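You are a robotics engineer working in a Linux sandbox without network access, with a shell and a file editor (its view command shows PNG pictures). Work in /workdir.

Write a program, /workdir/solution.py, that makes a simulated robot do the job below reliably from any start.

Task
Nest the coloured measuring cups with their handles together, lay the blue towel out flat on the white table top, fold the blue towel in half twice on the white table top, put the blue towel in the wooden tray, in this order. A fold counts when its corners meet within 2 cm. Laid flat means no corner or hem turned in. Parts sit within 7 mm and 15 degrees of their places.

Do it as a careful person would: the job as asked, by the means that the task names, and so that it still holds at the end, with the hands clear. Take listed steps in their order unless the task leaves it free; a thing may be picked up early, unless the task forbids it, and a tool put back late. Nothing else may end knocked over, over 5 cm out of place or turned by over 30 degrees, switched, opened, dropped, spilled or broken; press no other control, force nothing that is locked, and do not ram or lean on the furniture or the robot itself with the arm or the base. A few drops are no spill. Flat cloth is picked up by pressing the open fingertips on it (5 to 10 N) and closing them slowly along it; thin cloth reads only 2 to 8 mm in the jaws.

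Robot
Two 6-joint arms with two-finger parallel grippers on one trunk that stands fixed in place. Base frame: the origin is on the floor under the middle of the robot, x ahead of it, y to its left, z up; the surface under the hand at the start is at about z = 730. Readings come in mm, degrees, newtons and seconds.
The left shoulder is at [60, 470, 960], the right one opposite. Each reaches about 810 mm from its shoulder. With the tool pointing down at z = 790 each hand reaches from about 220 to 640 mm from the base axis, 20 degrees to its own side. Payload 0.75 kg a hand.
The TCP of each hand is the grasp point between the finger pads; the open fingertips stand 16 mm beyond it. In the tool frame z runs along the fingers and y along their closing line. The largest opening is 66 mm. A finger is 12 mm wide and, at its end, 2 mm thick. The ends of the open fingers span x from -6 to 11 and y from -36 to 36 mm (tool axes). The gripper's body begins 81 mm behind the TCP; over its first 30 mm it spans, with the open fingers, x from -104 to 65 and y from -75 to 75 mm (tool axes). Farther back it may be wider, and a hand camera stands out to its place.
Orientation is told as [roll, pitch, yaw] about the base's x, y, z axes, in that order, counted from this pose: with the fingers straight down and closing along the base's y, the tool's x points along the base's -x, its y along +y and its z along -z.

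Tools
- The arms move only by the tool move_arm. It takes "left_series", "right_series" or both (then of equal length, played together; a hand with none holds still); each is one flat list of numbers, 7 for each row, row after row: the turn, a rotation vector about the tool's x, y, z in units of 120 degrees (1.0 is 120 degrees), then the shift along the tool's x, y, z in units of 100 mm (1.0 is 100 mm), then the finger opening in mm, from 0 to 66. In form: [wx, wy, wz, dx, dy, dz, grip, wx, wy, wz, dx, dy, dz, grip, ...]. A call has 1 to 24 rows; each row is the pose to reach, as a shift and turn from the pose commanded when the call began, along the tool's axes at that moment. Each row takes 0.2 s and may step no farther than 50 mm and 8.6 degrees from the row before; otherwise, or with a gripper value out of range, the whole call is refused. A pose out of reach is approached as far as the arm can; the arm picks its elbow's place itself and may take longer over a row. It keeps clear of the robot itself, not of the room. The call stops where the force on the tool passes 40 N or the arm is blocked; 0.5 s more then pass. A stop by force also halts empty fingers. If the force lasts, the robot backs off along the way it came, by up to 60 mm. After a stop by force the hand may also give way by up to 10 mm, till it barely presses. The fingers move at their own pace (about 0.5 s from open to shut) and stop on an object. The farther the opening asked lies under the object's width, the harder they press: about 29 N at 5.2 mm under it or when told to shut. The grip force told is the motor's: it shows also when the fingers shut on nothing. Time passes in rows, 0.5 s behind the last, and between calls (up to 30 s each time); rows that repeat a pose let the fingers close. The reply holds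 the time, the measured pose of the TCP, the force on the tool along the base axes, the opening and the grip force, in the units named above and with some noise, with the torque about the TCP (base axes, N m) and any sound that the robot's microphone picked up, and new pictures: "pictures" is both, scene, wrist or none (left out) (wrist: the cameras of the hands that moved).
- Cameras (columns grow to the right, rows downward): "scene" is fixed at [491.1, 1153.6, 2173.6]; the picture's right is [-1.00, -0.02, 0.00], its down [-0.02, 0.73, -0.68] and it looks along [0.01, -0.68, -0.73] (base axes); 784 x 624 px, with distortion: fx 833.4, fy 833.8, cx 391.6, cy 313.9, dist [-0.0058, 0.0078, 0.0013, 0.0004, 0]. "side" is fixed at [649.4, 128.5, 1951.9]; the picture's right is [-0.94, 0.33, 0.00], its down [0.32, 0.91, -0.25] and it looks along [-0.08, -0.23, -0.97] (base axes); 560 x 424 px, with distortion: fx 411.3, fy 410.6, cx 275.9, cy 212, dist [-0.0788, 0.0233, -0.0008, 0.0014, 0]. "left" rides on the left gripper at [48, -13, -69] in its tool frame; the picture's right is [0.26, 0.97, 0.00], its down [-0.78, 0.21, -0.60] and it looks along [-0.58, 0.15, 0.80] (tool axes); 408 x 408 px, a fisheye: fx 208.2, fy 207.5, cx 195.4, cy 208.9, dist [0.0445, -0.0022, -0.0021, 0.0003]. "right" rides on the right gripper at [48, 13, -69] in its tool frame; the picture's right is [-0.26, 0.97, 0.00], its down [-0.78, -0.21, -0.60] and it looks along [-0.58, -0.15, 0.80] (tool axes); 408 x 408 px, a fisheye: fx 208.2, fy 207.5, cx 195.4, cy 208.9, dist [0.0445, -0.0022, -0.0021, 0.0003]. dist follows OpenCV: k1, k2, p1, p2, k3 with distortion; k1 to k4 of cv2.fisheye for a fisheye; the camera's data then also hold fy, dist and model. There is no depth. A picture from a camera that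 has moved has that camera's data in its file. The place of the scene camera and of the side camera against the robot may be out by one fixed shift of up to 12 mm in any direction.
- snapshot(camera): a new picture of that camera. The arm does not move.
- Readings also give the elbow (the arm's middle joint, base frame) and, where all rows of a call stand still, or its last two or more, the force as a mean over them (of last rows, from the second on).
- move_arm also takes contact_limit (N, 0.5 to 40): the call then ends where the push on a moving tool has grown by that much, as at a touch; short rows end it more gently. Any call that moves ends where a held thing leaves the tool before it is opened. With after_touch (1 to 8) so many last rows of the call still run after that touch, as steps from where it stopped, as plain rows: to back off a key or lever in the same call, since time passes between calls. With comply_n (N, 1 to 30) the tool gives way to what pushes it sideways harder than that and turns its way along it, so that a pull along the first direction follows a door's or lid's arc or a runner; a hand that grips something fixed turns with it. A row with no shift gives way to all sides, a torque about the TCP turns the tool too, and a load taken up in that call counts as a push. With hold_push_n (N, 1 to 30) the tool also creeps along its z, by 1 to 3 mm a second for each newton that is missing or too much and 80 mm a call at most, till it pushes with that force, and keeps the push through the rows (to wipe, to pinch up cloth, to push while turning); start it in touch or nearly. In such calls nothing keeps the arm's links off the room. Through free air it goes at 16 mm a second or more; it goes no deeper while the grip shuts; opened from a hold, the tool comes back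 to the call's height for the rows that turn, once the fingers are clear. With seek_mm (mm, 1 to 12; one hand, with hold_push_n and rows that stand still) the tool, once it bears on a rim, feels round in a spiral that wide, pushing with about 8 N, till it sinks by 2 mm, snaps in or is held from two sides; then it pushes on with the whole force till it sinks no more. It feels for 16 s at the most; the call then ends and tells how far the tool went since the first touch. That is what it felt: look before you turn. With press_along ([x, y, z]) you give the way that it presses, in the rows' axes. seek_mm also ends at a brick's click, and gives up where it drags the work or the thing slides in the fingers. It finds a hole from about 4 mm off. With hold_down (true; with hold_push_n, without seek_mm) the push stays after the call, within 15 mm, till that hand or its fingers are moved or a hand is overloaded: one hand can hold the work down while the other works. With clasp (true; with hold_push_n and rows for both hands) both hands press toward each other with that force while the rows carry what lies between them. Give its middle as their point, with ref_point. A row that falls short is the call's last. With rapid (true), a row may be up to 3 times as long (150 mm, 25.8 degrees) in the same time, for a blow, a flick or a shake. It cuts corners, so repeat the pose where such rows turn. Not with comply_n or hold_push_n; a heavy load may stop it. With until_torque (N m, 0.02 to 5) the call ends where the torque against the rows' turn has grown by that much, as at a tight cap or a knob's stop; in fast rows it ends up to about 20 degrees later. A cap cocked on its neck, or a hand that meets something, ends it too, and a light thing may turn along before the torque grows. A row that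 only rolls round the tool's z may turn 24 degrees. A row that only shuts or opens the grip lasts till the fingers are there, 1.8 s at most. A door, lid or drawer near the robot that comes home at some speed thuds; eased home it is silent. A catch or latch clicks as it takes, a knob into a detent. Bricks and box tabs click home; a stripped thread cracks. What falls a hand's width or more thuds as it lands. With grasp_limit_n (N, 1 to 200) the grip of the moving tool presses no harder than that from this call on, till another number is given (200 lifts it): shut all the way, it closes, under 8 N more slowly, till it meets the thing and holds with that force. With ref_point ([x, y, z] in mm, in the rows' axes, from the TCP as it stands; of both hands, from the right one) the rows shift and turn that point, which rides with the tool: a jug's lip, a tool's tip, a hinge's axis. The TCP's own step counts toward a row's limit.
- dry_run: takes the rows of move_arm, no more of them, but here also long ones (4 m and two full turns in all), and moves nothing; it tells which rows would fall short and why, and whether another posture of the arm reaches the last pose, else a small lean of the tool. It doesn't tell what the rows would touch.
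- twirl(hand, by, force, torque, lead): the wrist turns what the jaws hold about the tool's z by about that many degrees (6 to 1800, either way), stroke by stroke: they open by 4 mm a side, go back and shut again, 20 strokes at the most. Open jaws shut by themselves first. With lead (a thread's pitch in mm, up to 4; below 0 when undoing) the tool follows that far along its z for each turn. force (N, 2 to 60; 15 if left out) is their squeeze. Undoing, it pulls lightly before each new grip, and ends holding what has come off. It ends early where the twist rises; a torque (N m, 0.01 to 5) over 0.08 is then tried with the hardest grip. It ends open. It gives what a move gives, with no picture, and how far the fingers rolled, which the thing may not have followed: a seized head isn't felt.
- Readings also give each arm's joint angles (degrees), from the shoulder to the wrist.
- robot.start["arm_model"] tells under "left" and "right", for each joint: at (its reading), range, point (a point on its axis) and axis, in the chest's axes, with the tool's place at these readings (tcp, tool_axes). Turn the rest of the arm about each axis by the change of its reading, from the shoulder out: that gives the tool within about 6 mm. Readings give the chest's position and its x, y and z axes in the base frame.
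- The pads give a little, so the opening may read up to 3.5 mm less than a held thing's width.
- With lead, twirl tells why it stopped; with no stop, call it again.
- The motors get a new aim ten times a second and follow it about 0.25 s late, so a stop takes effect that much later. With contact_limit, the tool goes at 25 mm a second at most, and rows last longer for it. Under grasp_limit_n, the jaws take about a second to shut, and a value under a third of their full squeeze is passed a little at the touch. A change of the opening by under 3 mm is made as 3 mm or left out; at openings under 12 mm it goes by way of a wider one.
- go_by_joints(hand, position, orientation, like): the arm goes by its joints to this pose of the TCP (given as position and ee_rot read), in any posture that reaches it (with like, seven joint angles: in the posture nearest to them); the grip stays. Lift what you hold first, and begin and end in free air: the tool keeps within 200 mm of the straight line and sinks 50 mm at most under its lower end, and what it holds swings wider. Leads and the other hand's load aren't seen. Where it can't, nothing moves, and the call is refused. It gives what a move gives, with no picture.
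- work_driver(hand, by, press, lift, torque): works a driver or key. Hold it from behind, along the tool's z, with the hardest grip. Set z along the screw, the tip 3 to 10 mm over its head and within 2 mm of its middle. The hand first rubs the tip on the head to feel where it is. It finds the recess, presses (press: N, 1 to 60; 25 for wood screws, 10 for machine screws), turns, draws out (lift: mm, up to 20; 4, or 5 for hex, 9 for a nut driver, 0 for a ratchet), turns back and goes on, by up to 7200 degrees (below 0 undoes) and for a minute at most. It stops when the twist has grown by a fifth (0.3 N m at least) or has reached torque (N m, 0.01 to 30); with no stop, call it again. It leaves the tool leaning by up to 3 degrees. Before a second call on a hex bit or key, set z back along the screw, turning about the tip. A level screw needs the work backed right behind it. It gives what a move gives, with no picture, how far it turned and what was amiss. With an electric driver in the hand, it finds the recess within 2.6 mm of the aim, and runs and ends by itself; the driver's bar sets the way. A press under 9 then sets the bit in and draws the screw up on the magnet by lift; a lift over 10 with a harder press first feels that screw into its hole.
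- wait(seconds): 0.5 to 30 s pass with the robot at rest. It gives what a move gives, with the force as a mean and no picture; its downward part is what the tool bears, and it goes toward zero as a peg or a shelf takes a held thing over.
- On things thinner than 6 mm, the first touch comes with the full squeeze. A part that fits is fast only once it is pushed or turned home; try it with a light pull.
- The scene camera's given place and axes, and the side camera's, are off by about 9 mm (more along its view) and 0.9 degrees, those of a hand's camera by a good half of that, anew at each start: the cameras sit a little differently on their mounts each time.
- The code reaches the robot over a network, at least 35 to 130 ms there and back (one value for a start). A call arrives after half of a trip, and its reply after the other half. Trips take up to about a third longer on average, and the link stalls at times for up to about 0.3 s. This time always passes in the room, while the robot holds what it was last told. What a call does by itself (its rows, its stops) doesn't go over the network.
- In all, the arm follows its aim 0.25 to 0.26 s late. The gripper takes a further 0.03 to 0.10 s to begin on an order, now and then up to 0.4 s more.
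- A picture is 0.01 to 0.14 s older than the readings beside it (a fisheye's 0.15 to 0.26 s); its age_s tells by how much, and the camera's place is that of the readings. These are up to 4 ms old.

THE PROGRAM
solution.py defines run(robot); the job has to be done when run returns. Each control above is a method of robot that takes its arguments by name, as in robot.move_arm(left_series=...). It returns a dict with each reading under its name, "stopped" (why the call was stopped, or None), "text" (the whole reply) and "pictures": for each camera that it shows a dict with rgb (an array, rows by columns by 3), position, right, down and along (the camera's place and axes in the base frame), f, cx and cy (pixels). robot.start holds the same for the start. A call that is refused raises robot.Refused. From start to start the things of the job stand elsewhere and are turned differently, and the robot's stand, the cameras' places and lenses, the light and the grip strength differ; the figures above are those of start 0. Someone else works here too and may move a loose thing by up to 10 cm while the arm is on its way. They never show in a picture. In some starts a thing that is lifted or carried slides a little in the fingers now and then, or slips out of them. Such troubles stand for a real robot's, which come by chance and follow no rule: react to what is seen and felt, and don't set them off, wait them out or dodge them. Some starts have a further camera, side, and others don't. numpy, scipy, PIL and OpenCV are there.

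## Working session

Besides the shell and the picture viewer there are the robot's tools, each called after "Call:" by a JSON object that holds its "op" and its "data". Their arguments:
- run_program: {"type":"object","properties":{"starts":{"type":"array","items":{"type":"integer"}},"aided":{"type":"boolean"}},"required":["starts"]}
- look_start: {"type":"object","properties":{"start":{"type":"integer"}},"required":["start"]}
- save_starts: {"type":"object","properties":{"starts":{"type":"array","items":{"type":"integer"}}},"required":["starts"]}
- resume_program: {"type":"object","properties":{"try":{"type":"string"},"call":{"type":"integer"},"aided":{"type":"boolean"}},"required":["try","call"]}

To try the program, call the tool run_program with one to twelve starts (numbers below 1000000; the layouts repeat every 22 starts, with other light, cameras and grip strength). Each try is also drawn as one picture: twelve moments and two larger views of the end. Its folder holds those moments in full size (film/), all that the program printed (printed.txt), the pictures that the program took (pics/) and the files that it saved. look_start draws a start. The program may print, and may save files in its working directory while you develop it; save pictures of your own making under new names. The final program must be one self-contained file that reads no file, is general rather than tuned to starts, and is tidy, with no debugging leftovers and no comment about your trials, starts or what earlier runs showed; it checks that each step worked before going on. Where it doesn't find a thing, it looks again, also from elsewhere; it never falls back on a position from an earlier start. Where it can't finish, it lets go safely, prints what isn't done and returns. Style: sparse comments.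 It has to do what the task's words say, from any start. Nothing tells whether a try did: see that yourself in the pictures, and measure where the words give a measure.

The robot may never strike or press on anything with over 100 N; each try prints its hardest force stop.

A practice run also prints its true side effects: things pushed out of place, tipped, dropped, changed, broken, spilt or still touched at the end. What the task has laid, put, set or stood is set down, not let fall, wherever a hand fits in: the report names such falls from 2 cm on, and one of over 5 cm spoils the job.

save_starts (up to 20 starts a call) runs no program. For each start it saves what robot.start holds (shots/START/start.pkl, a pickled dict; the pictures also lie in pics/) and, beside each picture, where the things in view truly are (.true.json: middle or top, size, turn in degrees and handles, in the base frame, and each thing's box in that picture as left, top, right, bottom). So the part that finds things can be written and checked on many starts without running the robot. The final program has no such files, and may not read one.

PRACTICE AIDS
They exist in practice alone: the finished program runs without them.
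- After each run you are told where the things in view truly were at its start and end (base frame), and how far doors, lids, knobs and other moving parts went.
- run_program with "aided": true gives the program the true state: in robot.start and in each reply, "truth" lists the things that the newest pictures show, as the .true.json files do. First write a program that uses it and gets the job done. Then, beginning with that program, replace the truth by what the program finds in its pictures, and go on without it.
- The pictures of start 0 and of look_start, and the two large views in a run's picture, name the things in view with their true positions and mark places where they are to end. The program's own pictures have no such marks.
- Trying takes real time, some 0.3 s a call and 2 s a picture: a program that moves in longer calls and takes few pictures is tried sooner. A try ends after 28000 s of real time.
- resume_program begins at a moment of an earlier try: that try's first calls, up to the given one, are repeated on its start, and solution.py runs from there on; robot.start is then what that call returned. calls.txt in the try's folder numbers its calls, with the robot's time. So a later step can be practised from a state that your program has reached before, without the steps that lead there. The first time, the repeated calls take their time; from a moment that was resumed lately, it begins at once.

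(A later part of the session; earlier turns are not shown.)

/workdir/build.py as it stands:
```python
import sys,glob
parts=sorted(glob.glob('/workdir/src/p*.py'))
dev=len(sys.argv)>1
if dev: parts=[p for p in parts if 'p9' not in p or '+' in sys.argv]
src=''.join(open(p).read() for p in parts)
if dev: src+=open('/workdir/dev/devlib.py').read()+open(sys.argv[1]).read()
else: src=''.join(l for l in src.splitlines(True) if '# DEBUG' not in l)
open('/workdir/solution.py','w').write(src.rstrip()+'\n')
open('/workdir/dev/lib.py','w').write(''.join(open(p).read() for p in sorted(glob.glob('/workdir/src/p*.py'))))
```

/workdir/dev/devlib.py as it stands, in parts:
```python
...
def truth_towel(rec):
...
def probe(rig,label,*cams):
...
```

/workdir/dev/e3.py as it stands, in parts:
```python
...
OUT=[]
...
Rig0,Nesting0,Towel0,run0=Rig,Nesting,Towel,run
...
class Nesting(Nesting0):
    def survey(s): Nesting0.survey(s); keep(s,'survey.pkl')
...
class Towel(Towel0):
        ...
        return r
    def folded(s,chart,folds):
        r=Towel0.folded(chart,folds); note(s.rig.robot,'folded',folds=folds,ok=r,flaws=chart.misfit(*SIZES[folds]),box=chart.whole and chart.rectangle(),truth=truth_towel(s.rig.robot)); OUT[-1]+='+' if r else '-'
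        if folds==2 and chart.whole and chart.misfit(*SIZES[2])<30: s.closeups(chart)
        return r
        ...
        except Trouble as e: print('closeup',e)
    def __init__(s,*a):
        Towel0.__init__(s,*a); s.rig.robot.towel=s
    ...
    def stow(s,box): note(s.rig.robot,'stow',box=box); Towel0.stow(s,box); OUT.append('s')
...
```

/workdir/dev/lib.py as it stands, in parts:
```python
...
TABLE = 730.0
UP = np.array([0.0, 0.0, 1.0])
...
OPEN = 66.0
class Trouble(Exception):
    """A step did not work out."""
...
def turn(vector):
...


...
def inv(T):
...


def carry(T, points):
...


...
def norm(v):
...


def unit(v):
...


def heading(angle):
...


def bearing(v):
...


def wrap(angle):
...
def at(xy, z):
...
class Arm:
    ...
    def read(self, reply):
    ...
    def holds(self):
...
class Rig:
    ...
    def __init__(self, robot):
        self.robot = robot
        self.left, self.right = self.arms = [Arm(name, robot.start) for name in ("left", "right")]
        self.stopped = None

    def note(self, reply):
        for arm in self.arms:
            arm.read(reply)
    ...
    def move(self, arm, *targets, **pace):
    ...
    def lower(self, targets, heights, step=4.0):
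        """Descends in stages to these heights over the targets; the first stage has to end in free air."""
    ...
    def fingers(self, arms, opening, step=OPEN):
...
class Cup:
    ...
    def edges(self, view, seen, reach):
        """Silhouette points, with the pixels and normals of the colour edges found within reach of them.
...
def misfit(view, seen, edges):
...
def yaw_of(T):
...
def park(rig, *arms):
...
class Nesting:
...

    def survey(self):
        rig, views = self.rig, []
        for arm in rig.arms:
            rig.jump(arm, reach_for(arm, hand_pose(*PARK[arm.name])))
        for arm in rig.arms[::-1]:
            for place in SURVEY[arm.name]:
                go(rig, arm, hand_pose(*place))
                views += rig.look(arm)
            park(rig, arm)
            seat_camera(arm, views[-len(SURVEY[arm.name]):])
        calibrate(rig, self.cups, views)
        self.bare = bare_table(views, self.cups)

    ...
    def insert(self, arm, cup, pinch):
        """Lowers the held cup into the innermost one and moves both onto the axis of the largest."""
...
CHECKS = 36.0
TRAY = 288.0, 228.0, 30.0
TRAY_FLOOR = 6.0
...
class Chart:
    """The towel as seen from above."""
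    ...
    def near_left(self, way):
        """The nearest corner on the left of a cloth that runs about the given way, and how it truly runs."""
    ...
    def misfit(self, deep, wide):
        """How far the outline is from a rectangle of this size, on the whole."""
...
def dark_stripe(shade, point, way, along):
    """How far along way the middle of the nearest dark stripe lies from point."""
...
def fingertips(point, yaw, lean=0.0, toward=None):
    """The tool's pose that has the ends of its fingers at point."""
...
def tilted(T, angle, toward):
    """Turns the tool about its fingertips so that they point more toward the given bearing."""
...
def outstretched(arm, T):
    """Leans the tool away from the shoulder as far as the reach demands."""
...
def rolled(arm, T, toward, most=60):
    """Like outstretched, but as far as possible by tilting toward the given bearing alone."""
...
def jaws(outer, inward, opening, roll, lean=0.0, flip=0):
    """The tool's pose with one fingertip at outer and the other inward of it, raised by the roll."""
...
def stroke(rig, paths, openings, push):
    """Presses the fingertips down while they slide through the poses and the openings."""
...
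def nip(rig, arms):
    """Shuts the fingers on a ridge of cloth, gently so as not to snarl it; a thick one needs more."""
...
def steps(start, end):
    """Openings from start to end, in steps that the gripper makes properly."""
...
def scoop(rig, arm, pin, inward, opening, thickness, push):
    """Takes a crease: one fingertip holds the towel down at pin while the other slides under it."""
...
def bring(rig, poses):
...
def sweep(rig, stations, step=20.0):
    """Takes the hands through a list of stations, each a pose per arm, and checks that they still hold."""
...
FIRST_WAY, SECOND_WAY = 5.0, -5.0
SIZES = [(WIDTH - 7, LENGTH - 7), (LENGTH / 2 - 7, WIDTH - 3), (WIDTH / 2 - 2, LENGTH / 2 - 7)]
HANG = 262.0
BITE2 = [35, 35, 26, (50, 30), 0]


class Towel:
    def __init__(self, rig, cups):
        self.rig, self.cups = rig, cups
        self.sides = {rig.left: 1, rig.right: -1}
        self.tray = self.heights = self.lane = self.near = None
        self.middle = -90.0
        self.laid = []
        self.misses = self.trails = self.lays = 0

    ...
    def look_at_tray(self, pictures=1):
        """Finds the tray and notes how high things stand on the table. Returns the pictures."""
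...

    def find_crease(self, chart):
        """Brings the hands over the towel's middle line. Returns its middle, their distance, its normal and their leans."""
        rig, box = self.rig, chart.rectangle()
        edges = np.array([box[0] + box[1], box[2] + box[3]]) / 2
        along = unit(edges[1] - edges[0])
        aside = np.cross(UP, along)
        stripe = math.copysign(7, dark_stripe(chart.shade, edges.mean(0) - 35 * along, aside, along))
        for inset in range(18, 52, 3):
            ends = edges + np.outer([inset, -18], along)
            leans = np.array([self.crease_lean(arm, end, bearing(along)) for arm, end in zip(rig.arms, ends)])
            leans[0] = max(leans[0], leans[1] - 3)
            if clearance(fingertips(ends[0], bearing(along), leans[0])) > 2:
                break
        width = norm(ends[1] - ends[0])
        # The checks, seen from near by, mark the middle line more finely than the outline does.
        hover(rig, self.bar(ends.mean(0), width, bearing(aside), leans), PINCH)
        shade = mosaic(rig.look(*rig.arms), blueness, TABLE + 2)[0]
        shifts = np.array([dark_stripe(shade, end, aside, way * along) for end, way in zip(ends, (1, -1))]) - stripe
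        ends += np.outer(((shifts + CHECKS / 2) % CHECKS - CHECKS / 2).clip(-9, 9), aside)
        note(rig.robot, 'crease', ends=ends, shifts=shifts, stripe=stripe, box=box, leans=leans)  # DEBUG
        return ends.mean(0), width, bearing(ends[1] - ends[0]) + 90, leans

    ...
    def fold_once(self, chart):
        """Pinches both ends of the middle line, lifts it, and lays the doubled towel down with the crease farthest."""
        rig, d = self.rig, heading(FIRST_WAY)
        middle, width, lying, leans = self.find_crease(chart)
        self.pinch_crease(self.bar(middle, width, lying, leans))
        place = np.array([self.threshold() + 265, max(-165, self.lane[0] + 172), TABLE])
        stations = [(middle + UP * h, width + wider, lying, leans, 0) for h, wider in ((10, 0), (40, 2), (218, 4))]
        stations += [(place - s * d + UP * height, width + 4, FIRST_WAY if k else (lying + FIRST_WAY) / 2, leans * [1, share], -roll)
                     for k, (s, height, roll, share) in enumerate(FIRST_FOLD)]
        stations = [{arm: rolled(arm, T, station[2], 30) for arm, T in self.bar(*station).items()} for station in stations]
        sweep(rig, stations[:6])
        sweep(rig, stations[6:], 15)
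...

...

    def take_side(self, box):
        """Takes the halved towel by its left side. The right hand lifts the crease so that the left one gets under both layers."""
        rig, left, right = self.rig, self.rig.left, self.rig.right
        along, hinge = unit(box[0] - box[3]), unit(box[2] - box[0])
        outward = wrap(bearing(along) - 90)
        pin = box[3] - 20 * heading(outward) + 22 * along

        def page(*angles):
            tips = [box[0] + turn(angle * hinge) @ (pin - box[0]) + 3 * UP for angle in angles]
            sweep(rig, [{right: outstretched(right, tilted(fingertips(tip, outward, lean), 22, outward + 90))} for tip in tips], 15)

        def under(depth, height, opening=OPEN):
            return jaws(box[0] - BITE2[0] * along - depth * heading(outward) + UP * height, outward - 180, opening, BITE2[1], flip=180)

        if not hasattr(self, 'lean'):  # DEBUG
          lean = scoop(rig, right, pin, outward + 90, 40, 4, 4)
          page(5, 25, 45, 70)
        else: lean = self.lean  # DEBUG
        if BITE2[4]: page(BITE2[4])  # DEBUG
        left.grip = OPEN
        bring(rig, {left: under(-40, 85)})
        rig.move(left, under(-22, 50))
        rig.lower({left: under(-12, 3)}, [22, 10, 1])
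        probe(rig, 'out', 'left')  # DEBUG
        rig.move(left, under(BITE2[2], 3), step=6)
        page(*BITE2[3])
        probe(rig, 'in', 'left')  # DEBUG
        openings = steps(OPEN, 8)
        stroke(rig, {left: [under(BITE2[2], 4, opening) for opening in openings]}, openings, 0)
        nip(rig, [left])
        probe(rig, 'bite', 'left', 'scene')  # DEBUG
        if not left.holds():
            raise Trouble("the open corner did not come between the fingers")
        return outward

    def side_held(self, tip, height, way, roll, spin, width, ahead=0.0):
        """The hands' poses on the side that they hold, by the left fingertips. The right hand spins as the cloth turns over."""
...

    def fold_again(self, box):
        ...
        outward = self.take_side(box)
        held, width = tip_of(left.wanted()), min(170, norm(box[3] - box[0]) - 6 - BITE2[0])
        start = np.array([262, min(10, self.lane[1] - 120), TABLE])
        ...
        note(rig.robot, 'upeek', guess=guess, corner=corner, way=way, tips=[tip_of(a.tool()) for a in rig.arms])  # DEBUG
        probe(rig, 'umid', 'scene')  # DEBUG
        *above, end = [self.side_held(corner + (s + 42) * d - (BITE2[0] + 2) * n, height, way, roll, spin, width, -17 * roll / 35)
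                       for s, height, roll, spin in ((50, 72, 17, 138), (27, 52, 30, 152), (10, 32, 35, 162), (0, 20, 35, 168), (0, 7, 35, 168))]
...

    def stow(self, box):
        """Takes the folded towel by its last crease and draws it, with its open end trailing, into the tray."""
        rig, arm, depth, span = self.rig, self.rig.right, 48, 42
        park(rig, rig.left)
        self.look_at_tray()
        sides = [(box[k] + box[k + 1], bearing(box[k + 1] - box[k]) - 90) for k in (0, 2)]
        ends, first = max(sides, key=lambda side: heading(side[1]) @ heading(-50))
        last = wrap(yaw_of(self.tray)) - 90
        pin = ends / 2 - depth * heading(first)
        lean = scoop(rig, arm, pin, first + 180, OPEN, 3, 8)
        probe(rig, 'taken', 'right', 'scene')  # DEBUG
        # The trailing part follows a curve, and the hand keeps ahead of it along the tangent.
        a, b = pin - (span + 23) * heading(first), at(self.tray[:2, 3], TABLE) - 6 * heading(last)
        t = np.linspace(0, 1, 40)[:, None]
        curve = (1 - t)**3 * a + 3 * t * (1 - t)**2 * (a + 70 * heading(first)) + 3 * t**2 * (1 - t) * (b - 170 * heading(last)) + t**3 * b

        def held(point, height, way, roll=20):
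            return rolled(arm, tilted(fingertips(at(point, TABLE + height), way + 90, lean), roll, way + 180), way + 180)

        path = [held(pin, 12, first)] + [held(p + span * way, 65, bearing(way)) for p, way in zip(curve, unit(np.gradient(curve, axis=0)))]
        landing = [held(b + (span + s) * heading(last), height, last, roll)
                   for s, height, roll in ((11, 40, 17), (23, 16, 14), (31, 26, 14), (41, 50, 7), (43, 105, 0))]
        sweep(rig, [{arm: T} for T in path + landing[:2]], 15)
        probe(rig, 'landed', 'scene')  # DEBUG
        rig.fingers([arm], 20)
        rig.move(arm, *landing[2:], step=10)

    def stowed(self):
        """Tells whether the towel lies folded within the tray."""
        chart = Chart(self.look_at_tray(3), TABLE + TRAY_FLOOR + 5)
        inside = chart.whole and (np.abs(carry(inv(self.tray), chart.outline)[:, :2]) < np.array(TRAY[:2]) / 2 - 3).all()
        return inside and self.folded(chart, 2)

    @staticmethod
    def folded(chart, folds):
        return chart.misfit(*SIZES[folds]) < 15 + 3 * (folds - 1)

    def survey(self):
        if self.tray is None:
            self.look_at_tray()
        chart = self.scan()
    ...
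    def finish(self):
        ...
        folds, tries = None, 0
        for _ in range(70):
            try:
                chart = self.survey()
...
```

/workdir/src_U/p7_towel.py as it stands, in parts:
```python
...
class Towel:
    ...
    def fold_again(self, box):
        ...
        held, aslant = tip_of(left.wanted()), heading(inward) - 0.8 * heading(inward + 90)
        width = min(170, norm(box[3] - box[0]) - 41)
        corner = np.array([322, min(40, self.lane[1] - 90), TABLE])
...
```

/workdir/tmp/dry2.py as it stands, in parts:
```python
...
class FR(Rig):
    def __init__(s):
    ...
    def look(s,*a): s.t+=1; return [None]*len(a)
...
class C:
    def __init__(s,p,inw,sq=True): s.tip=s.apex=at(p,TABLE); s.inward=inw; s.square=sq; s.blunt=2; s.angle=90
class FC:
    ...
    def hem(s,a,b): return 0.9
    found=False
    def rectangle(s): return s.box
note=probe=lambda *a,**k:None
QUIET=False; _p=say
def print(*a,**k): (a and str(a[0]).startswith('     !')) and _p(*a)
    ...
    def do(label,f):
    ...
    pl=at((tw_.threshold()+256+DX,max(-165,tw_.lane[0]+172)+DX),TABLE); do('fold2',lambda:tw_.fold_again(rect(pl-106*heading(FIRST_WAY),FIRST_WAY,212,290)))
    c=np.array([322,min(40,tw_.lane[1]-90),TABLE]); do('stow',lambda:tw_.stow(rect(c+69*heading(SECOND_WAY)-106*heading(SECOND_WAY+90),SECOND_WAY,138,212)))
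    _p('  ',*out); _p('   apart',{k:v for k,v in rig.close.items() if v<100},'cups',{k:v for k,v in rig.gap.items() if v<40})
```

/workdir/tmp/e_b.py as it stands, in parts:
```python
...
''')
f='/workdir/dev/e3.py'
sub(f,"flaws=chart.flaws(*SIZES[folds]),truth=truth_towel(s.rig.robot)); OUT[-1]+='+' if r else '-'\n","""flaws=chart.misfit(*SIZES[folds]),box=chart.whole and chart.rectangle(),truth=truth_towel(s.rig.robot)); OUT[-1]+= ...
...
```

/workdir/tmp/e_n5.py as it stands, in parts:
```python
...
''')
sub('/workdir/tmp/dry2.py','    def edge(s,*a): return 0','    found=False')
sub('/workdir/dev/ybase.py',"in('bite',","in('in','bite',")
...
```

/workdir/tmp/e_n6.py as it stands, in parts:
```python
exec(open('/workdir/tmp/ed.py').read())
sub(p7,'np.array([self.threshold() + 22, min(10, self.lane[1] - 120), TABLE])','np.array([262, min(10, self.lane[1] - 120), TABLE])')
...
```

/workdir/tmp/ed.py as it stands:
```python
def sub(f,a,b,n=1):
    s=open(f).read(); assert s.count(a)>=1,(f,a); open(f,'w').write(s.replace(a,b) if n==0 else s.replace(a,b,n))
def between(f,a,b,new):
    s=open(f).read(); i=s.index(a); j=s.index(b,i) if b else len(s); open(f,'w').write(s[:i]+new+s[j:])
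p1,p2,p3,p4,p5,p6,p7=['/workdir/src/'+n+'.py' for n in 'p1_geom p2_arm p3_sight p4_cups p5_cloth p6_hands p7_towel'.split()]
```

View /workdir/tmp/m.png

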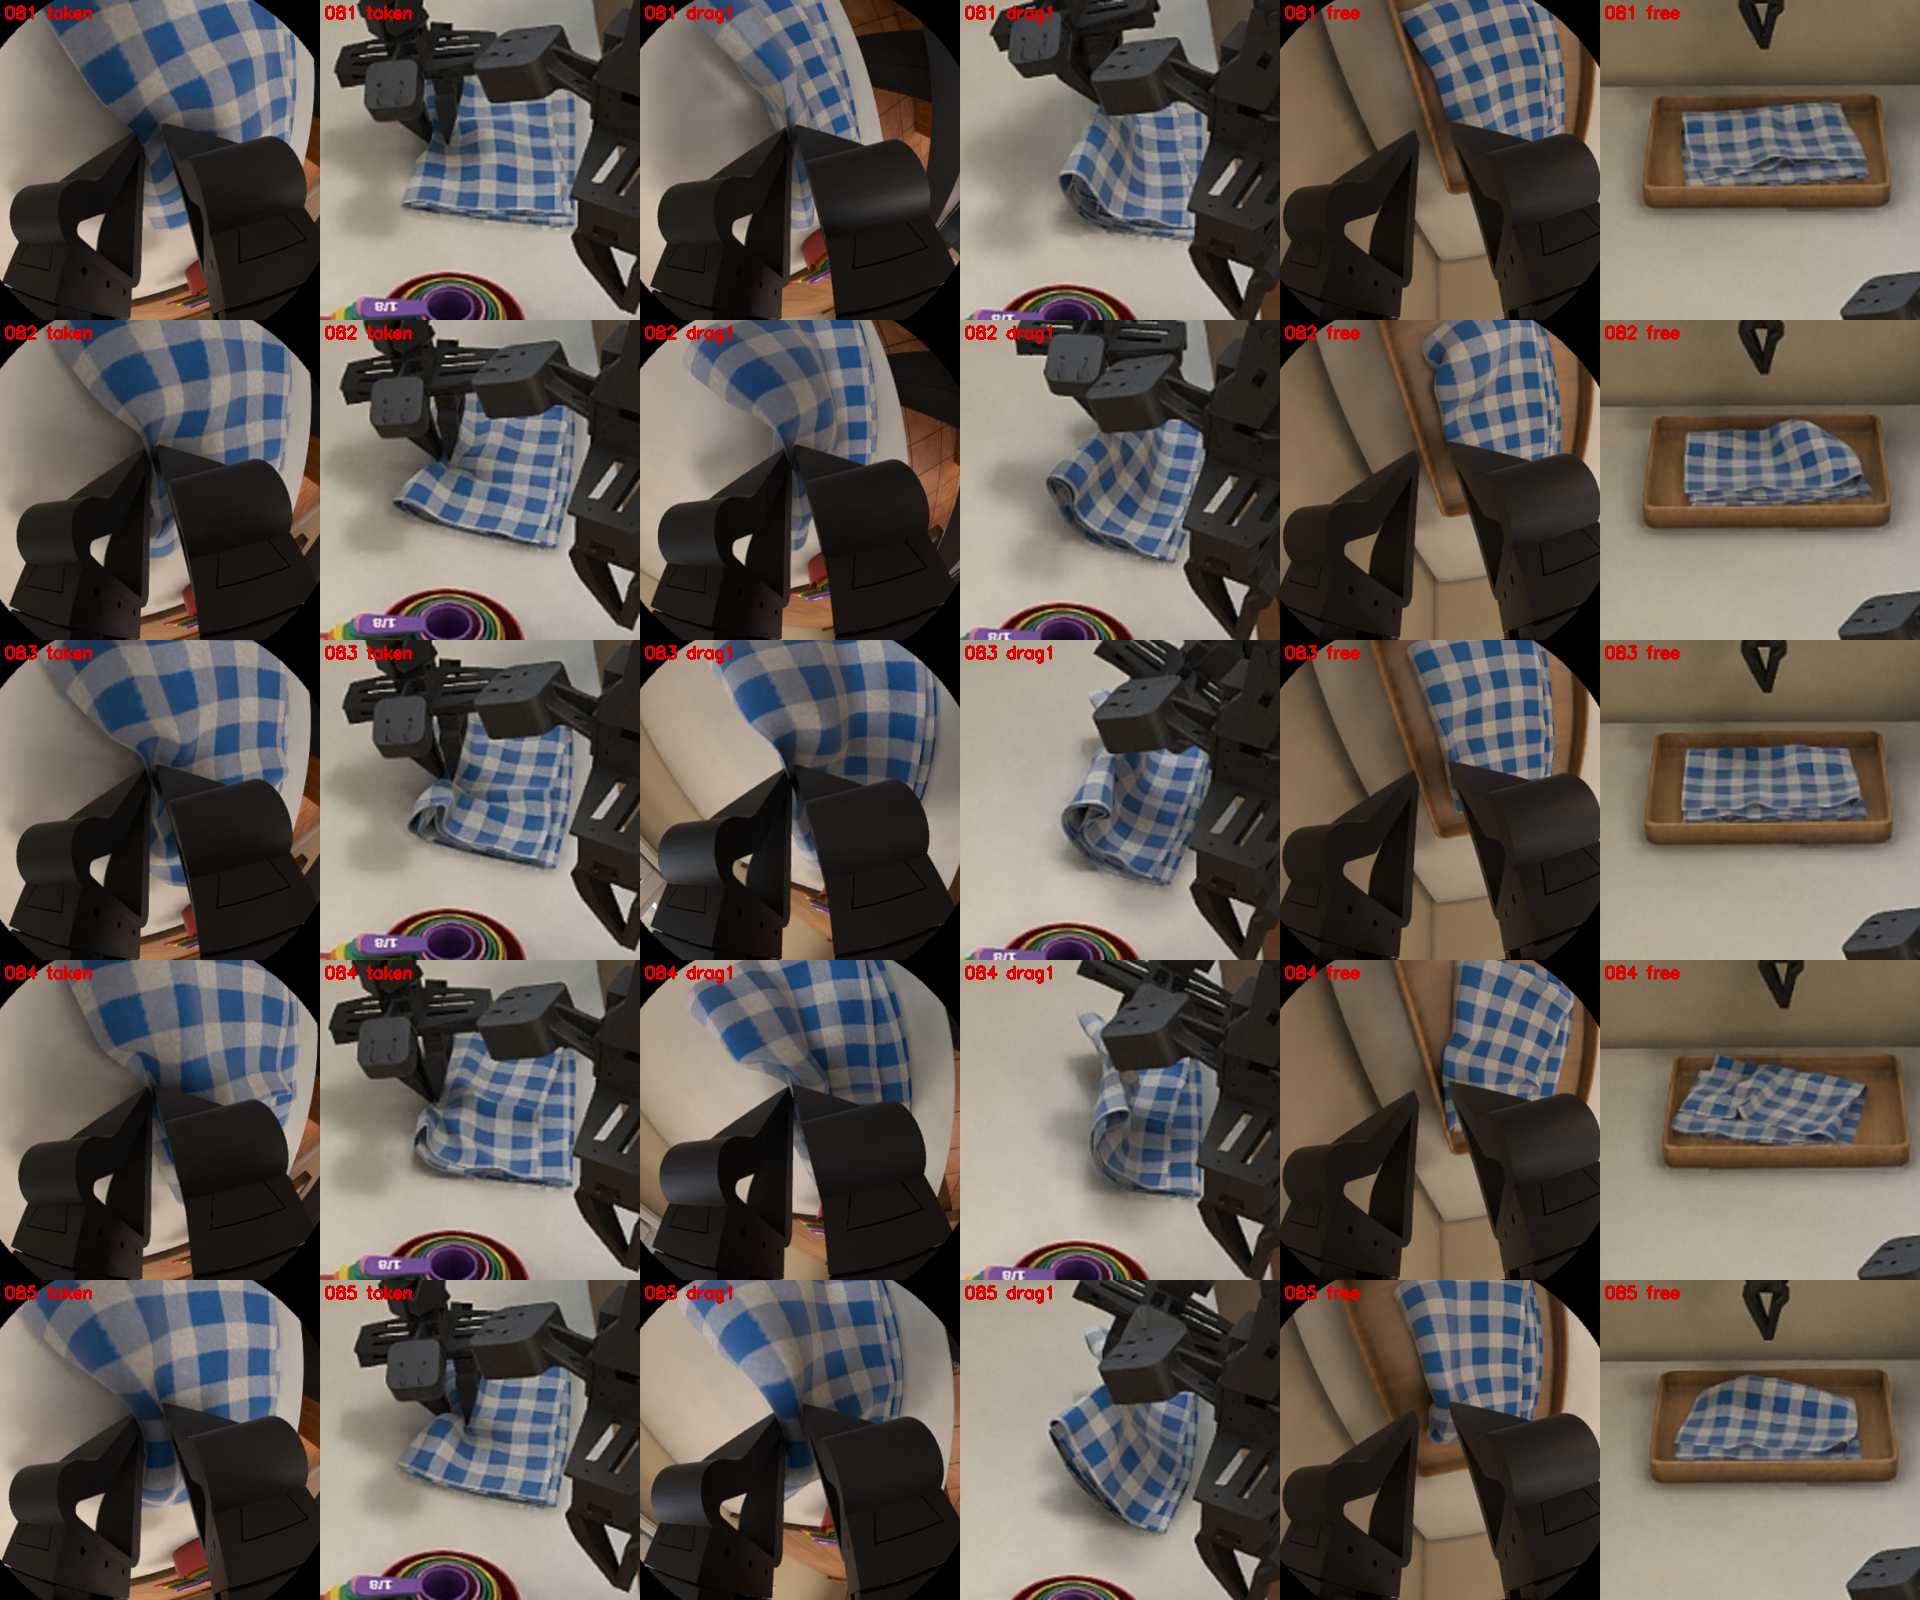

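```bash
cd /workdir; cat > tmp/e_n7.py <<'EOF'
exec(open('/workdir/tmp/ed.py').read())
sub(p7,'\nBITE2 = [35, 35, 26, (50, 30), 0]','\nPATIENCE = 2000.0')
between(p7,'    def take_side(self, box):','    def side_held(','''    def take_side(self, box):
        """Takes the halved towel by its left side. The right hand lifts the crease so that the left one gets under both layers."""
        rig, left, right = self.rig, self.rig.left, self.rig.right
        along, hinge = unit(box[0] - box[3]), unit(box[2] - box[0])
        outward, depth = wrap(bearing(along) - 90), 22 + 7 * (self.misses % 3)
        pin = box[3] - 20 * heading(outward) + depth * along

        def page(*angles):
            tips = [box[0] + turn(angle * hinge) @ (pin - box[0]) + 3 * UP for angle in angles]
            sweep(rig, [{right: outstretched(right, tilted(fingertips(tip, outward, lean), 22, outward + 90))} for tip in tips], 15)

        def under(depth, height, opening=OPEN):
            return jaws(box[0] - 35 * along - depth * heading(outward) + UP * height, outward - 180, opening, 45, flip=180)

        self.misses += 1
        lean = scoop(rig, right, pin, outward + 90, depth + 18, 4, 4)
        probe(rig, 'spine', 'right')  # DEBUG
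        page(5, 25, 45, 70)
        left.grip = OPEN
        bring(rig, {left: under(-40, 85)})
        rig.move(left, under(-22, 50))
        rig.lower({left: under(-12, 3)}, [22, 10, 1])
        rig.move(left, under(20, 3), step=6)
        page(50, 30)
        openings = steps(OPEN, 8)
        stroke(rig, {left: [under(20, 4, opening) for opening in openings]}, openings, 0)
        nip(rig, [left])
        probe(rig, 'bite', 'left')  # DEBUG
        if not left.holds():
            raise Trouble("the open corner did not come between the fingers")
        self.misses = 0
        return outward

''')
sub(p7,'norm(box[3] - box[0]) - 6 - BITE2[0])','norm(box[3] - box[0]) - 41)')
sub(p7,'corner + (s + 42) * d - (BITE2[0] + 2) * n, height, way, roll, spin, width, -17 * roll / 35)','corner + (s + 37) * d - 32 * n, height, way, roll, spin, width, -0.4 * roll)')
sub(p7,"        probe(rig, 'umid', 'scene')  # DEBUG\n","")
sub(p7,'''    def find_crease(self, chart):''','''    def stripes(self, arm, corner, way, level):
        """Looks down on a corner. Tells where the dark stripes of the top layer lie, counted from the two edges."""
        arm.grip = OPEN
        bring(self.rig, {arm: outstretched(arm, fingertips(at(corner + 55 * heading(way - 45), level + 100), way - 45))})
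        chart = Chart(self.rig.look(arm), level)
        if not chart.found:
            raise Trouble("the towel's corner is not to be seen")
        corner, way = chart.near_left(way)
        d, n = heading(way), heading(way - 90)
        note(self.rig.robot, 'stripes', corner=corner, way=way, level=level, truth=truth_towel(self.rig.robot))  # DEBUG
        return np.array([dark_stripe(chart.shade, corner + 50 * a + 18 * b, a, b) for a, b in ((d, n), (n, d))])

    def find_crease(self, chart):''')
sub(p7,'''        rig, d = self.rig, heading(FIRST_WAY)
        middle,''','''        rig, d, box = self.rig, heading(FIRST_WAY), chart.rectangle()
        # This corner ends on top, where its stripes will tell how far it lies from the others.
        self.pattern = self.stripes(rig.left, box[0], bearing(box[3] - box[0]), TABLE + 1)
        middle,''')
sub(p7,'self.tray = self.heights = self.lane = self.near = None','self.tray = self.heights = self.lane = self.near = self.pattern = None')
sub(p7,'self.misses = self.trails = self.lays = 0','self.misses = self.trails = self.lays = self.refolds = 0')
between(p7,'    def stow(self, box):','    def survey(self):','''    def stow(self, box):
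        """Takes the folded towel by its last crease and draws it, with its open end trailing, into the tray."""
        rig, arm, depth, span = self.rig, self.rig.right, 40, 32
        park(rig, rig.left)
        self.look_at_tray()
        first, last = bearing(box[3] - box[2]) - 90, wrap(yaw_of(self.tray)) - 90
        pin = (box[2] + box[3]) / 2 - depth * heading(first)
        lean = scoop(rig, arm, pin, first + 180, depth + 22, 3, 8)
        probe(rig, 'taken', 'right', 'scene')  # DEBUG
        # The trailing part follows a curve, and the hand keeps ahead of it along the tangent.
        a, b = pin - (span + 31) * heading(first), at(self.tray[:2, 3], TABLE) - 4 * heading(last)
        t = np.linspace(0, 1, 40)[:, None]
        curve = (1 - t)**3 * a + 3 * t * (1 - t)**2 * (a + 70 * heading(first)) + 3 * t**2 * (1 - t) * (b - 170 * heading(last)) + t**3 * b

        # Fingers that point ahead wrap the cloth around themselves, which keeps the top layer from running ahead.
        def held(point, height, way, roll=40):
            return rolled(arm, tilted(fingertips(at(point, TABLE + height), way + 90, lean), roll, way), way + 180)

        path = [held(pin, 12, first, 0)] + [held(p + span * way, 65, bearing(way)) for p, way in zip(curve, unit(np.gradient(curve, axis=0)))]
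        landing = [held(b + (span + s) * heading(last), height, last, roll)
                   for s, height, roll in ((17, 40, 40), (25, 19, 35), (31, 14, 0), (39, 26, -5), (49, 50, -5), (51, 105, 0))]
        sweep(rig, [{arm: T} for T in path + landing[:3]], 15)
        probe(rig, 'landed', 'scene')  # DEBUG
        rig.fingers([arm], 20)
        rig.move(arm, *landing[3:], step=10)

    def stowed(self):
        """Tells whether the towel lies folded within the tray."""
        chart = Chart(self.look_at_tray(3), TABLE + TRAY_FLOOR + 5)
        inside = chart.whole and (np.abs(carry(inv(self.tray), chart.outline)[:, :2]) < np.array(TRAY[:2]) / 2 - 3).all()
        return inside and self.folded(chart, 2, in_tray=True)

    def folded(self, chart, folds, in_tray=False):
        """Judges the outline and, after the second fold, how far the top corner lies inside of it."""
        if chart.misfit(*SIZES[folds]) > 12 + 3 * folds + 4 * in_tray:
            return False
        if folds == 1:
            return True
        arm, way, floor = (self.rig.right, -90, TRAY_FLOOR) if in_tray else (self.rig.left, 0, 0)
        stripes = self.stripes(arm, *chart.near_left(way), TABLE + floor + 6)
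        apart = norm(((stripes - self.pattern + 6) % CHECKS - 6).clip(0))
        note(self.rig.robot, 'apart', apart=apart, shift=(stripes - self.pattern + 6) % CHECKS - 6, pattern=self.pattern, tray=in_tray, truth=truth_towel(self.rig.robot)); self.apart, apart = apart, 0  # DEBUG
        if apart > 17 + self.refolds / 2:
            print(f"the corners lie {apart:.0f} mm apart")
            self.refolds += 1
            return False
        return True

''')
sub(p7,'''        for _ in range(70):
            try:''','''        while self.rig.time < PATIENCE + 300 * (folds is not None):
            try:''')
sub(p2,'''        self.stopped = None

    def note(self, reply):
''','''        self.stopped, self.time = None, 0.0

    def note(self, reply):
        self.time = reply["t"]
''')
e3='/workdir/dev/e3.py'
between(e3,'    def folded(s,chart,folds):','    def __init__(s,*a):','''    def folded(s,chart,folds,in_tray=False):
        s.apart=None; r=Towel0.folded(s,chart,folds,in_tray); m=chart.misfit(*SIZES[folds]); note(s.rig.robot,'folded',folds=folds,ok=r,flaws=m,box=chart.whole and chart.rectangle(),truth=truth_towel(s.rig.robot))
        OUT.insert(len(OUT)-in_tray,f"[{m:.0f}{'' if s.apart is None else '/%.0f'%s.apart}{'+' if r else '-'}]")
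        return r
''')
sub('/workdir/tmp/dry2.py',"    found=False","    found=True\n    def near_left(s,way): return at((305,15),TABLE),way")
sub('/workdir/tmp/dry2.py',"c=np.array([322,min(40,tw_.lane[1]-90),TABLE])","c=np.array([300,min(20,tw_.lane[1]-100),TABLE]); do('stow',lambda:bool(tw_.stripes(rig.left,c,0,736).size)); do('stow',lambda:bool(tw_.stripes(rig.right,tw_.tray[:3,3]+[106,70,0],-90,742).size))")
sub('/workdir/tmp/dry2.py',"note=probe=lambda","truth_towel=note=probe=lambda")
EOF
python3 tmp/e_n7.py; python3 build.py dev/e3.py + && python3 tmp/dry2.py fold1 fold2 stow; grep -n "def probe" -A8 dev/devlib.py;  grep -n "def note" -A4 dev/devlib.py; grep -n "def truth_towel" -A8 dev/devlib.py
```

```text
== 255 (420, 240) (555, -499, -3) mid -98.0 site (array([440., -75., 730.]), 0)
     ! fold2 left tip [311. -72. 783.] wrist [297.  79. 936.] q [59. 42. 93. 77. 19. -8.] step 22 touch False
   fold1:35 fold2:64 stow:3 stow:6 stow:36
   apart {'tray': 30, 'scan': 49, 'fold1': 46, 'fold2': 26} cups {}
== 205 (410, 280) (493, -441, 8) mid -55.0 site (array([430., -65., 730.]), 0)
     ! fold2 left tip [301. -48. 781.] wrist [287. 102. 933.] q [ 58.  39. 100.  89.  19. -20.] step 23 touch False
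   fold1:35 fold2:65 stow:3 stow:6 stow:35
   apart {'tray': 31, 'scan': 53, 'fold1': 39, 'fold2': 26, 'stow': 86} cups {}
== 255 (410, 180) (458, -545, 1) mid -130.0 site (array([ 440., -110.,  730.]), -4)
     ! fold2 left tip [311. -72. 783.] wrist [297.  79. 936.] q [59. 42. 93. 77. 19. -8.] step 22 touch False
   fold1:34 fold2:64 stow:3 stow:6 stow:39
   apart {'tray': 35, 'scan': 51, 'fold1': 59, 'fold2': 18} cups {}
== 255 (520, 180) (458, -545, 1) mid -130.0 site (array([ 460., -115.,  730.]), -12)
     ! fold2 left tip [311. -72. 783.] wrist [297.  79. 936.] q [59. 42. 93. 77. 19. -8.] step 22 touch False
   fold1:34 fold2:64 stow:3 stow:6 stow:39
   apart {'tray': 35, 'scan': 51, 'fold1': 57, 'fold2': 18} cups {}
== 155 (450, 230) (431, -489, 11) mid -89.0 site (array([420., -75., 730.]), -4)
     ! fold2 left tip [300. -72. 783.] wrist [287.  79. 935.] q [ 60.  41.  95.  80.  18. -10.] step 23 touch False
     ! stow right tip [397. -86. 761.] wrist [414. -93. 974.] q [ 47.  46.  74.   8.  60. -41.] step 14 touch False
   fold1:35 fold2:65 stow:3 stow:6 stow:36
   apart {'tray': 35, 'scan': 49, 'fold1': 44, 'fold2': 25} cups {}
== 205 (410, 280) (369, -520, 5) mid -87.0 site (array([420., -75., 730.]), -4)
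     ! fold2 left tip [300. -72. 783.] wrist [287.  79. 935.] q [ 60.  41.  95.  80.  18. -10.] step 23 touch False
     ! stow right tip [397. -86. 761.] wrist [414. -93. 974.] q [ 47.  46.  74.   8.  60. -41.] step 15 touch False
   fold1:35 fold2:65 stow:3 stow:6 stow:37
   apart {'tray': 41, 'scan': 51, 'fold1': 44, 'fold2': 26} cups {}
== 205 (410, 280) (484, -560, -6) mid -90.0 site (array([420., -75., 730.]), -4)
     ! fold2 left tip [300. -72. 783.] wrist [287.  79. 935.] q [ 60.  41.  95.  80.  18. -10.] step 23 touch False
   fold1:35 fold2:65 stow:3 stow:6 stow:39
   apart {'tray': 34, 'scan': 49, 'fold1': 45, 'fold2': 25} cups {}
103:def probe(rig,label,*cams):
104-    rec=rig.robot
105-    if not hasattr(rec,'log'): return
106-    if cams!=('scene',): rig.note(rec.wait(seconds=0.5))
107-    for c in cams: rec.snapshot(camera=c)
108-    note(rec,label,w=[a.width for a in rig.arms],sq=[a.squeeze for a in rig.arms],tips=[tip_of(a.tool()) for a in rig.arms])
109-def note(rec,label,**k):
110-    o=None
111-    for n,kw,r in rec.log[::-1]:
109:def note(rec,label,**k):
110-    o=None
111-    for n,kw,r in rec.log[::-1]:
112-        if n!='snapshot' or o is not None: break
113-        o=next((x for x in things(r) if 'towel' in x['name']),None)
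87:def truth_towel(rec):
88-    for n,k,r in rec.log[::-1][:12]:
89-        for o in things(r):
90-            if 'towel' in o['name']: return o
91-def flaw(o):
92-    """how far each own corner is from the best fitting true rectangle"""
93-    c=np.array(o['own_corners'])[:,:2]; best=None
94-    for m in (1,-1):
95-        A=np.array([[-215,-146*m],[215,-146*m],[215,146*m],[-215,146*m]],float); w=np.ones(4)
```

```bash
cd /workdir; cat runs/074_start82/printed.txt | head; grep -v "^   " runs/074_start82/dbg.txt | head -40 | cut -c1-200; sed -n 150,449p src/p4_cups.py
```

```text
END1229
red left 22 [-0.5  1.4  1.1] [390. 230.]
  grasp [-1.2  0.1 -0.5] [-1.  -0.6 -0.7]
  held 30 [ 2.8 -0.5 -4.8] [-2.9  1.3 -6.3] 1.3
orange right 22 [-1.  -0.5  0.6] [240.  14.]
  grasp [0.4 1.  0.4] [ 1.  -0.6 -0.3]
missed the orange cup
orange right 0 [ 43.7 -73.3   2. ] [254.  28.]
orange right 22 [-0.1 -1.6 -1.1] [240.  14.]
  grasp [0.8 0.5 0.3] [ 0.9  0.5 -1.3]
  held 37 [1.9 1.1 0.1] [-1.6 -2.1  0.7] 1.5
move stopped: out of reach
the orange cup is not in its place
the orange cup is not to be seen
the orange cup is not in its place
the orange cup is not to be seen
the orange cup is not in its place
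the orange cup is not to be seen
the orange cup is not in its place
the orange cup is not to be seen
the orange cup is not in its place
the orange cup is not to be seen
the orange cup is not in its place
the orange cup is not to be seen
the orange cup is not in its place
the orange cup is not to be seen
the orange cup is not in its place
the orange cup is not to be seen
the orange cup is not in its place
the orange cup is not to be seen
the orange cup is not in its place
the orange cup is not to be seen
the orange cup is not in its place
the orange cup is not to be seen
the orange cup is not in its place
the orange cup is not to be seen
orange left 0 [2.5 7.1 1.4] nest
  grasp [-0.1  0.4  0.3] [-0.3  1.  -0. ]
  held 9 [-0.9  1.7  1.9] [ 1.  -0.6  0.2] 4.0
the orange cup is not in the hand
the orange cup is not in its place

    def choose_site(self):
        """A place for the nest by the table's left edge, out of the towel's way."""
        red, left = self.cups[0], self.rig.left
        free = cv2.distanceTransform(self.bare, cv2.DIST_L2, 5) * CELL
        spots = GRID[::5, ::5][free[::5, ::5] > red.radius + 12]
        spots = spots[norm((spots - left.shoulder)[:, :2]) < 550]
        sites = [standing(*spot[:2], yaw) for spot in spots[spots[:, 1] > spots[:, 1].max() - 40]
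                 for yaw in range(0, 181, 30)]
        sites = [site for site in sites if all(gap(site, other)[0] > 30 for other in self.rejected)]
        sites.sort(key=lambda site: 20 * len(self.in_the_way(site)) - site[1, 3] + 0.4 * abs(site[0, 3] - 410))
        for site in sites[:150]:
            parked = [(cup, cup.pose) for cup in self.in_the_way(site)]
            for cup, _ in parked:
                cup.pose = None
            cost = self.plan(left, red, red.pose, site, False)[0]
            for cup, T in parked:
                cup.pose = T
            if cost < math.inf:
                return site
        return None

    def stack(self):
        return [cup for cup in self.cups if cup.nested or cup is self.cups[0]]

    def see_nest(self, view):
        """Updates the poses of the nested cups; tells whether the innermost was seen."""
        *outer, top = self.stack()
        before = top.pose
        if not top.locate(view):
            return False
        moved = gap(before, top.pose)[0] > 10
        for cup in outer:
            cup.pose = top.pose @ inv(before) @ cup.pose if moved else cup.pose
            cup.track(view, cup.pose)
        return True

    def search(self, seen, name):
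        """Looks from the survey's places in turn until seen accepts a picture."""
        rig = self.rig
        for arm in rig.arms:
            arm.grip = OPEN
            park(rig, *rig.arms)
            for place in SURVEY[arm.name]:
                go(rig, arm, hand_pose(*place))
                if seen(rig.look(arm)[0]):
                    return
        raise Trouble(f"the {name} is not to be seen")

    def pick(self, arm, cup, pinch):
        """Takes the cup by its wall and lifts it."""
        rig = self.rig
        arm.grip = AJAR
        grasp = cup.pose @ pinch.hand
        rig.move(arm, shifted(grasp, UP * 60), shifted(grasp, UP * 42))
        self.moving = arm, cup, grasp
        rig.lower({arm: grasp}, [24, 13, 0], step=6.5)
        if (arm.tool() - grasp)[2, 3] > 5:
            raise Trouble(f"the fingers did not get round the {cup.name} cup's wall")
        print('  grasp', (arm.tool() - grasp)[:3, 3], arm.offset)  # DEBUG
        rig.fingers([arm], 0, 7)
        if not arm.holds() or arm.width > 6:
            raise Trouble(f"missed the {cup.name} cup")
        rig.move(arm, shifted(grasp, UP * 15), shifted(grasp, UP * 75), step=20)

    def in_hand(self, arm, cup, view, held):
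        """The cup's pose in the tool's frame."""
        T, agree = cup.fit(view, arm.tool() @ held, [2, 2, 2, 2, 2, 4], (16, 8, 4, 2.5, 2.5))
        d = inv(arm.tool()) @ T  # DEBUG
        print('  held', agree, d[:3, 3] - held[:3, 3], turn_of(d[:3, :3] @ held[:3, :3].T), arm.width)  # DEBUG
        if agree < 12 or not arm.holds():
            raise Trouble(f"the {cup.name} cup is not in the hand")
        return inv(arm.tool()) @ T

    def set_down(self, arm, cup, pinch, target):
        rig = self.rig
        go(rig, arm, pinch.beside(target))
        hand = target @ inv(self.in_hand(arm, cup, rig.look(arm)[0], inv(pinch.hand)))
        rig.move(arm, shifted(hand, UP * 70), shifted(hand, UP * 32), step=20)
        rig.lower({arm: hand}, [18, 8, 0.5], step=5)
        cup.pose, cup.shifted = target, True

    def insert(self, arm, cup, pinch):
        """Lowers the held cup into the innermost one and moves both onto the axis of the largest."""
        rig, red, outer = self.rig, self.cups[0], self.stack()[-1]
        go(rig, arm, pinch.beside(self.seat(cup)))
        view = rig.look(arm)[0]
        held = self.in_hand(arm, cup, view, inv(pinch.hand))
        before = outer.pose
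        if not self.see_nest(view):
            self.astray = outer
            raise Trouble("the nest is not in its place")
        print('  outer', outer.pose[:3, 3] - before[:3, 3], outer.pose[:3, 3] - red.pose[:3, 3], round(yaw_of(outer.pose)))  # DEBUG
        target = self.seat(cup)
        hand, rim = target @ inv(held), outer.height - FLOOR
        rig.move(arm, shifted(hand, UP * (rim + 38)), shifted(hand, UP * (rim + 29)), step=20)
        rig.lower({arm: hand}, [rim + 17, rim + 8, rim + 5, rim + 2, rim - 10])
        print('  in', arm.tool()[:3, 3] - hand[:3, 3] - UP * (rim - 10), arm.force)  # DEBUG
        if (arm.tool() - hand)[2, 3] > rim - 5:
            raise Trouble(f"the {cup.name} cup caught on the rim")
        aside = at((red.pose - target)[:2, 3].clip(-7, 7), 0)
        rig.move(arm, shifted(arm.wanted(), UP * (DROP + 16 - rim)), shifted(arm.wanted(), UP * (DROP + 10 - rim) + aside), step=6)
        print('  down', arm.tool()[:3, 3] - hand[:3, 3] - UP * DROP - aside, arm.force)  # DEBUG
        cup.pose, cup.nested, cup.foot = shifted(target, aside), True, outer.foot + FLOOR

    def release(self, arm):
        rig = self.rig
        self.moving = None
        rig.fingers([arm], 14)
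        rig.move(arm, shifted(arm.wanted(), UP * 25), step=10)
        arm.grip = OPEN

    def poise(self, arm, point, yaw):
        """Brings the fingertips down to point, closing across yaw; returns the tool's pose there, or None."""
        for lean in (0, 12, -12, 24, -24, 36, -36, 46, -46):
            for flip in (0, 180):
                T = fingertips(point, yaw + flip, lean)
                q = reach_for(arm, shifted(T, UP * 60))
                if q is not None and strain(arm, T) < 578 and arm.room(q) > 4 and q[4] > 12 and clearance(T) > 0:
                    self.rig.travel({arm: q})
                    self.rig.move(arm, shifted(T, UP * 40))
                    self.rig.lower({arm: T}, [24, 13, 0], step=6.5)
                    return T
        return None

    def adjust(self, askew=ASKEW, aside=ASIDE):
        """Nudges the cups if the innermost handle is off or they are not on one axis. Tells whether it did."""
        rig, arm, stack = self.rig, self.lookout[0], self.stack()
        red, cup = stack[0], stack[-1]
        yaw, twist = yaw_of(red.pose), wrap(yaw_of(cup.pose) - yaw_of(red.pose))
        rim = at(cup.pose[:2, 3], cup.foot + cup.height - 6)
        outermost, innermost = (at((inner.pose - red.pose)[:2, 3], 0) for inner in (stack[1], cup))
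        if abs(twist) > 22:
            arm.grip = 0
            bearings = yaw + np.sign(twist) * np.linspace(abs(twist) + 25, 22, 10)
            arc = [rim + (cup.radius + 35) * heading(angle) for angle in bearings]
            T = self.poise(arm, arc[0], bearings.mean())
            if T is not None:
                rig.move(arm, *[shifted(T, point - arc[0]) for point in arc], step=6)
        elif abs(twist) > askew:
            arm.grip = OPEN
            T = self.poise(arm, rim + (cup.radius + 38) * heading(yaw), yaw)
            if T is not None:
                rig.fingers([arm], 25, 5)
                rig.fingers([arm], 40)
        elif max(norm(outermost), norm(innermost)) > aside:
            # The innermost cup is pushed from within; once their play is used up, it takes the others along.
            off, carried = (outermost, stack[1:]) if norm(outermost) > aside - 1.5 else (innermost, [cup])
            play = sum(outer.radius - WALL - inner.radius for outer, inner in zip(carried, carried[1:]))
            spare, free = min(2, play / 4), cup.radius - WALL - 4.5
            arm.grip = 0
            T = self.poise(arm, rim, bearing(off) + 90)
            if T is not None:
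                ends = [spare - play - free, spare + free, 0] if play > 2 else [-play - free, 0]
                rig.move(arm, *[shifted(T, end * unit(off) - innermost) for end in ends], step=3)
        else:
            return False
        rig.move(arm, shifted(arm.wanted(), UP * 40), step=15)
        return T is not None

    def true_up(self, *tolerances):
        """Looks into the nest, and nudges its cups until they sit on one axis with their handles together."""
        (arm, pinch), top = self.lookout, self.stack()[-1]
        for retries in (3, 2, 1, 0):
            arm.grip = OPEN
            go(self.rig, arm, pinch.over(self.seat(top)))
            if not self.see_nest(self.rig.look(arm)[0]):
                self.astray = top
                raise Trouble(f"the {top.name} cup is not where it was put")
            print('  nest', round(wrap(yaw_of(top.pose) - yaw_of(self.cups[0].pose)), 1), [round(norm((cup.pose - self.cups[0].pose)[:2, 3]), 1) for cup in self.stack()[1:]], len(self.rig.robot.log) - 1)  # DEBUG
            if not (retries and self.adjust(*tolerances)):
                return

    def transfer(self, cup, target=None):
        """Takes the cup to target, or into the nest. Tells whether it did; it does not if the cup has moved."""
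        rig = self.rig
        _, arm, pinch = self.best_plan(cup, cup.pose, self.seat(cup) if target is None else target, target is None)
        if pinch is None:
            raise Trouble(f"there is no way to take the {cup.name} cup")
        self.tried = arm, cup, pinch.spot
        other = rig.left if arm is rig.right else rig.right
        if gap(other.wanted(), hand_pose(*PARK[other.name]))[0] > 20:
            park(rig, other)
        arm.grip = OPEN
        go(rig, arm, pinch.over(cup.pose))
        before = cup.pose
        if not cup.locate(rig.look(arm)[0]):
            self.astray = cup
            raise Trouble(f"the {cup.name} cup is not in its place")
        print(cup.name, arm.name, pinch.lean, cup.pose[:3, 3] - before[:3, 3], 'nest' if target is None else target[:2, 3])  # DEBUG
        if max(gap(before, cup.pose)) > 10:
            return False
        self.pick(arm, cup, pinch)
        if target is None:
            self.insert(arm, cup, pinch)
        else:
            self.set_down(arm, cup, pinch, target)
        self.release(arm)
        if cup.nested:
            self.lookout = arm, pinch
            self.true_up()
            return True
        go(rig, arm, pinch.over(cup.pose))
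        if not cup.locate(rig.look(arm)[0]):
            self.astray = cup
            raise Trouble(f"the {cup.name} cup is not where it was put")
        return True

    def fetch(self, cup):
        """Draws a cup that cannot be taken where it stands nearer by its handle."""
        rig, (points, radii) = self.rig, cup.footprint()
        handle = carry(cup.pose, (cup.radius + 28, 0, cup.height - 9))
        arm = min(rig.arms, key=lambda arm: norm(handle - arm.shoulder))
        pulls = [50 * heading(bearing(arm.shoulder - handle) + angle) for angle in (0, -20, 20, -40, 40, -60, 60)]
        pull = max(pulls, key=lambda pull: min(12, (self.room_around(points + pull, cup) - radii).min()) + 20 * on_grid(self.bare, points + pull).min())
        park(rig, *rig.arms)
        arm.grip, self.astray = 46, cup
        T = self.poise(arm, handle, yaw_of(cup.pose))
        if T is None:
            raise Trouble(f"the {cup.name} cup is out of reach")
        rig.fingers([arm], 0, 7)
        if arm.holds():
            rig.move(arm, shifted(T, UP * 3), shifted(T, pull + UP * 3), shifted(T, pull), step=8)
            cup.pose, self.astray = shifted(cup.pose, pull), None
        rig.fingers([arm], 36)
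        rig.move(arm, shifted(arm.wanted(), UP * 60), step=15)

    def advance(self):
        """Takes the next step."""
        red = self.cups[0]
        lost = self.astray or next((cup for cup in self.cups if cup.pose is None), None)
        self.astray = None
        if lost in self.stack()[1:]:
            self.search(self.see_nest, "nest")
            park(self.rig, *self.rig.arms)
            if self.adjust():
                self.true_up()
        elif lost:
            self.search(lambda view: lost.locate(view, 1000), lost.name + " cup")
        elif not self.settled:
            self.site = self.choose_site() if self.site is None else self.site
            blocking = [] if self.site is None else self.in_the_way(self.site)
            station = self.way_station(blocking[0], self.site, True)[1] if blocking else None
            if station is not None:
                self.transfer(blocking[0], station)
            elif blocking:
                self.rejected.append(self.site)
                self.site = None
            elif self.site is None and norm((red.pose[:3, 3] - self.rig.left.shoulder)[:2]) > 600:
                self.fetch(red)
            elif self.site is None or self.transfer(red, self.site):
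                self.settled, self.site = True, None
        else:
            cup = self.cups[len(self.stack())]
            direct = self.best_plan(cup, cup.pose, self.seat(cup), True)[0]
            limit = 60 if cup.shifted else 18
            cost, station = self.way_station(cup, self.seat(cup), True) if direct > limit else (math.inf, None)
            if min(cost, direct) == math.inf:
                self.fetch(cup)
            else:
                self.transfer(cup, station if cost < direct + 3 else None)

    def let_go(self):
        """Puts back a cup that is still in the hand, and lifts the hands clear."""
        rig = self.rig
        if self.moving:
            arm, cup, grasp = self.moving
            if arm.holds() and gap(arm.wanted(), grasp)[0] > 12:
                rig.move(arm, shifted(arm.wanted(), UP * max(0, (grasp - arm.wanted())[2, 3] + 95)), step=20)
                go(rig, arm, shifted(grasp, UP * 95))
                rig.move(arm, shifted(grasp, UP * 32), step=20)
                rig.lower({arm: grasp}, [18, 1], step=5)
            self.release(arm)
        for arm in rig.arms:
            if arm.wanted()[2, 3] < TABLE + 130:
                rig.move(arm, shifted(arm.wanted(), UP * 60))

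    def nest(self):
        for _ in range(40):
            if len(self.stack()) == len(self.cups) and not self.astray:
                return
            try:
                self.advance()
            except Trouble as trouble:
                print(trouble)
                self.failed.append(self.tried)
                self.let_go()
        raise Trouble("the cups are not nested")

    def finish(self):
        self.survey()
        self.nest()

    def check(self):
        try:
            self.true_up(14, 6.8)
        except Trouble as trouble:
            print(trouble)
            self.let_go()
            self.nest()
```

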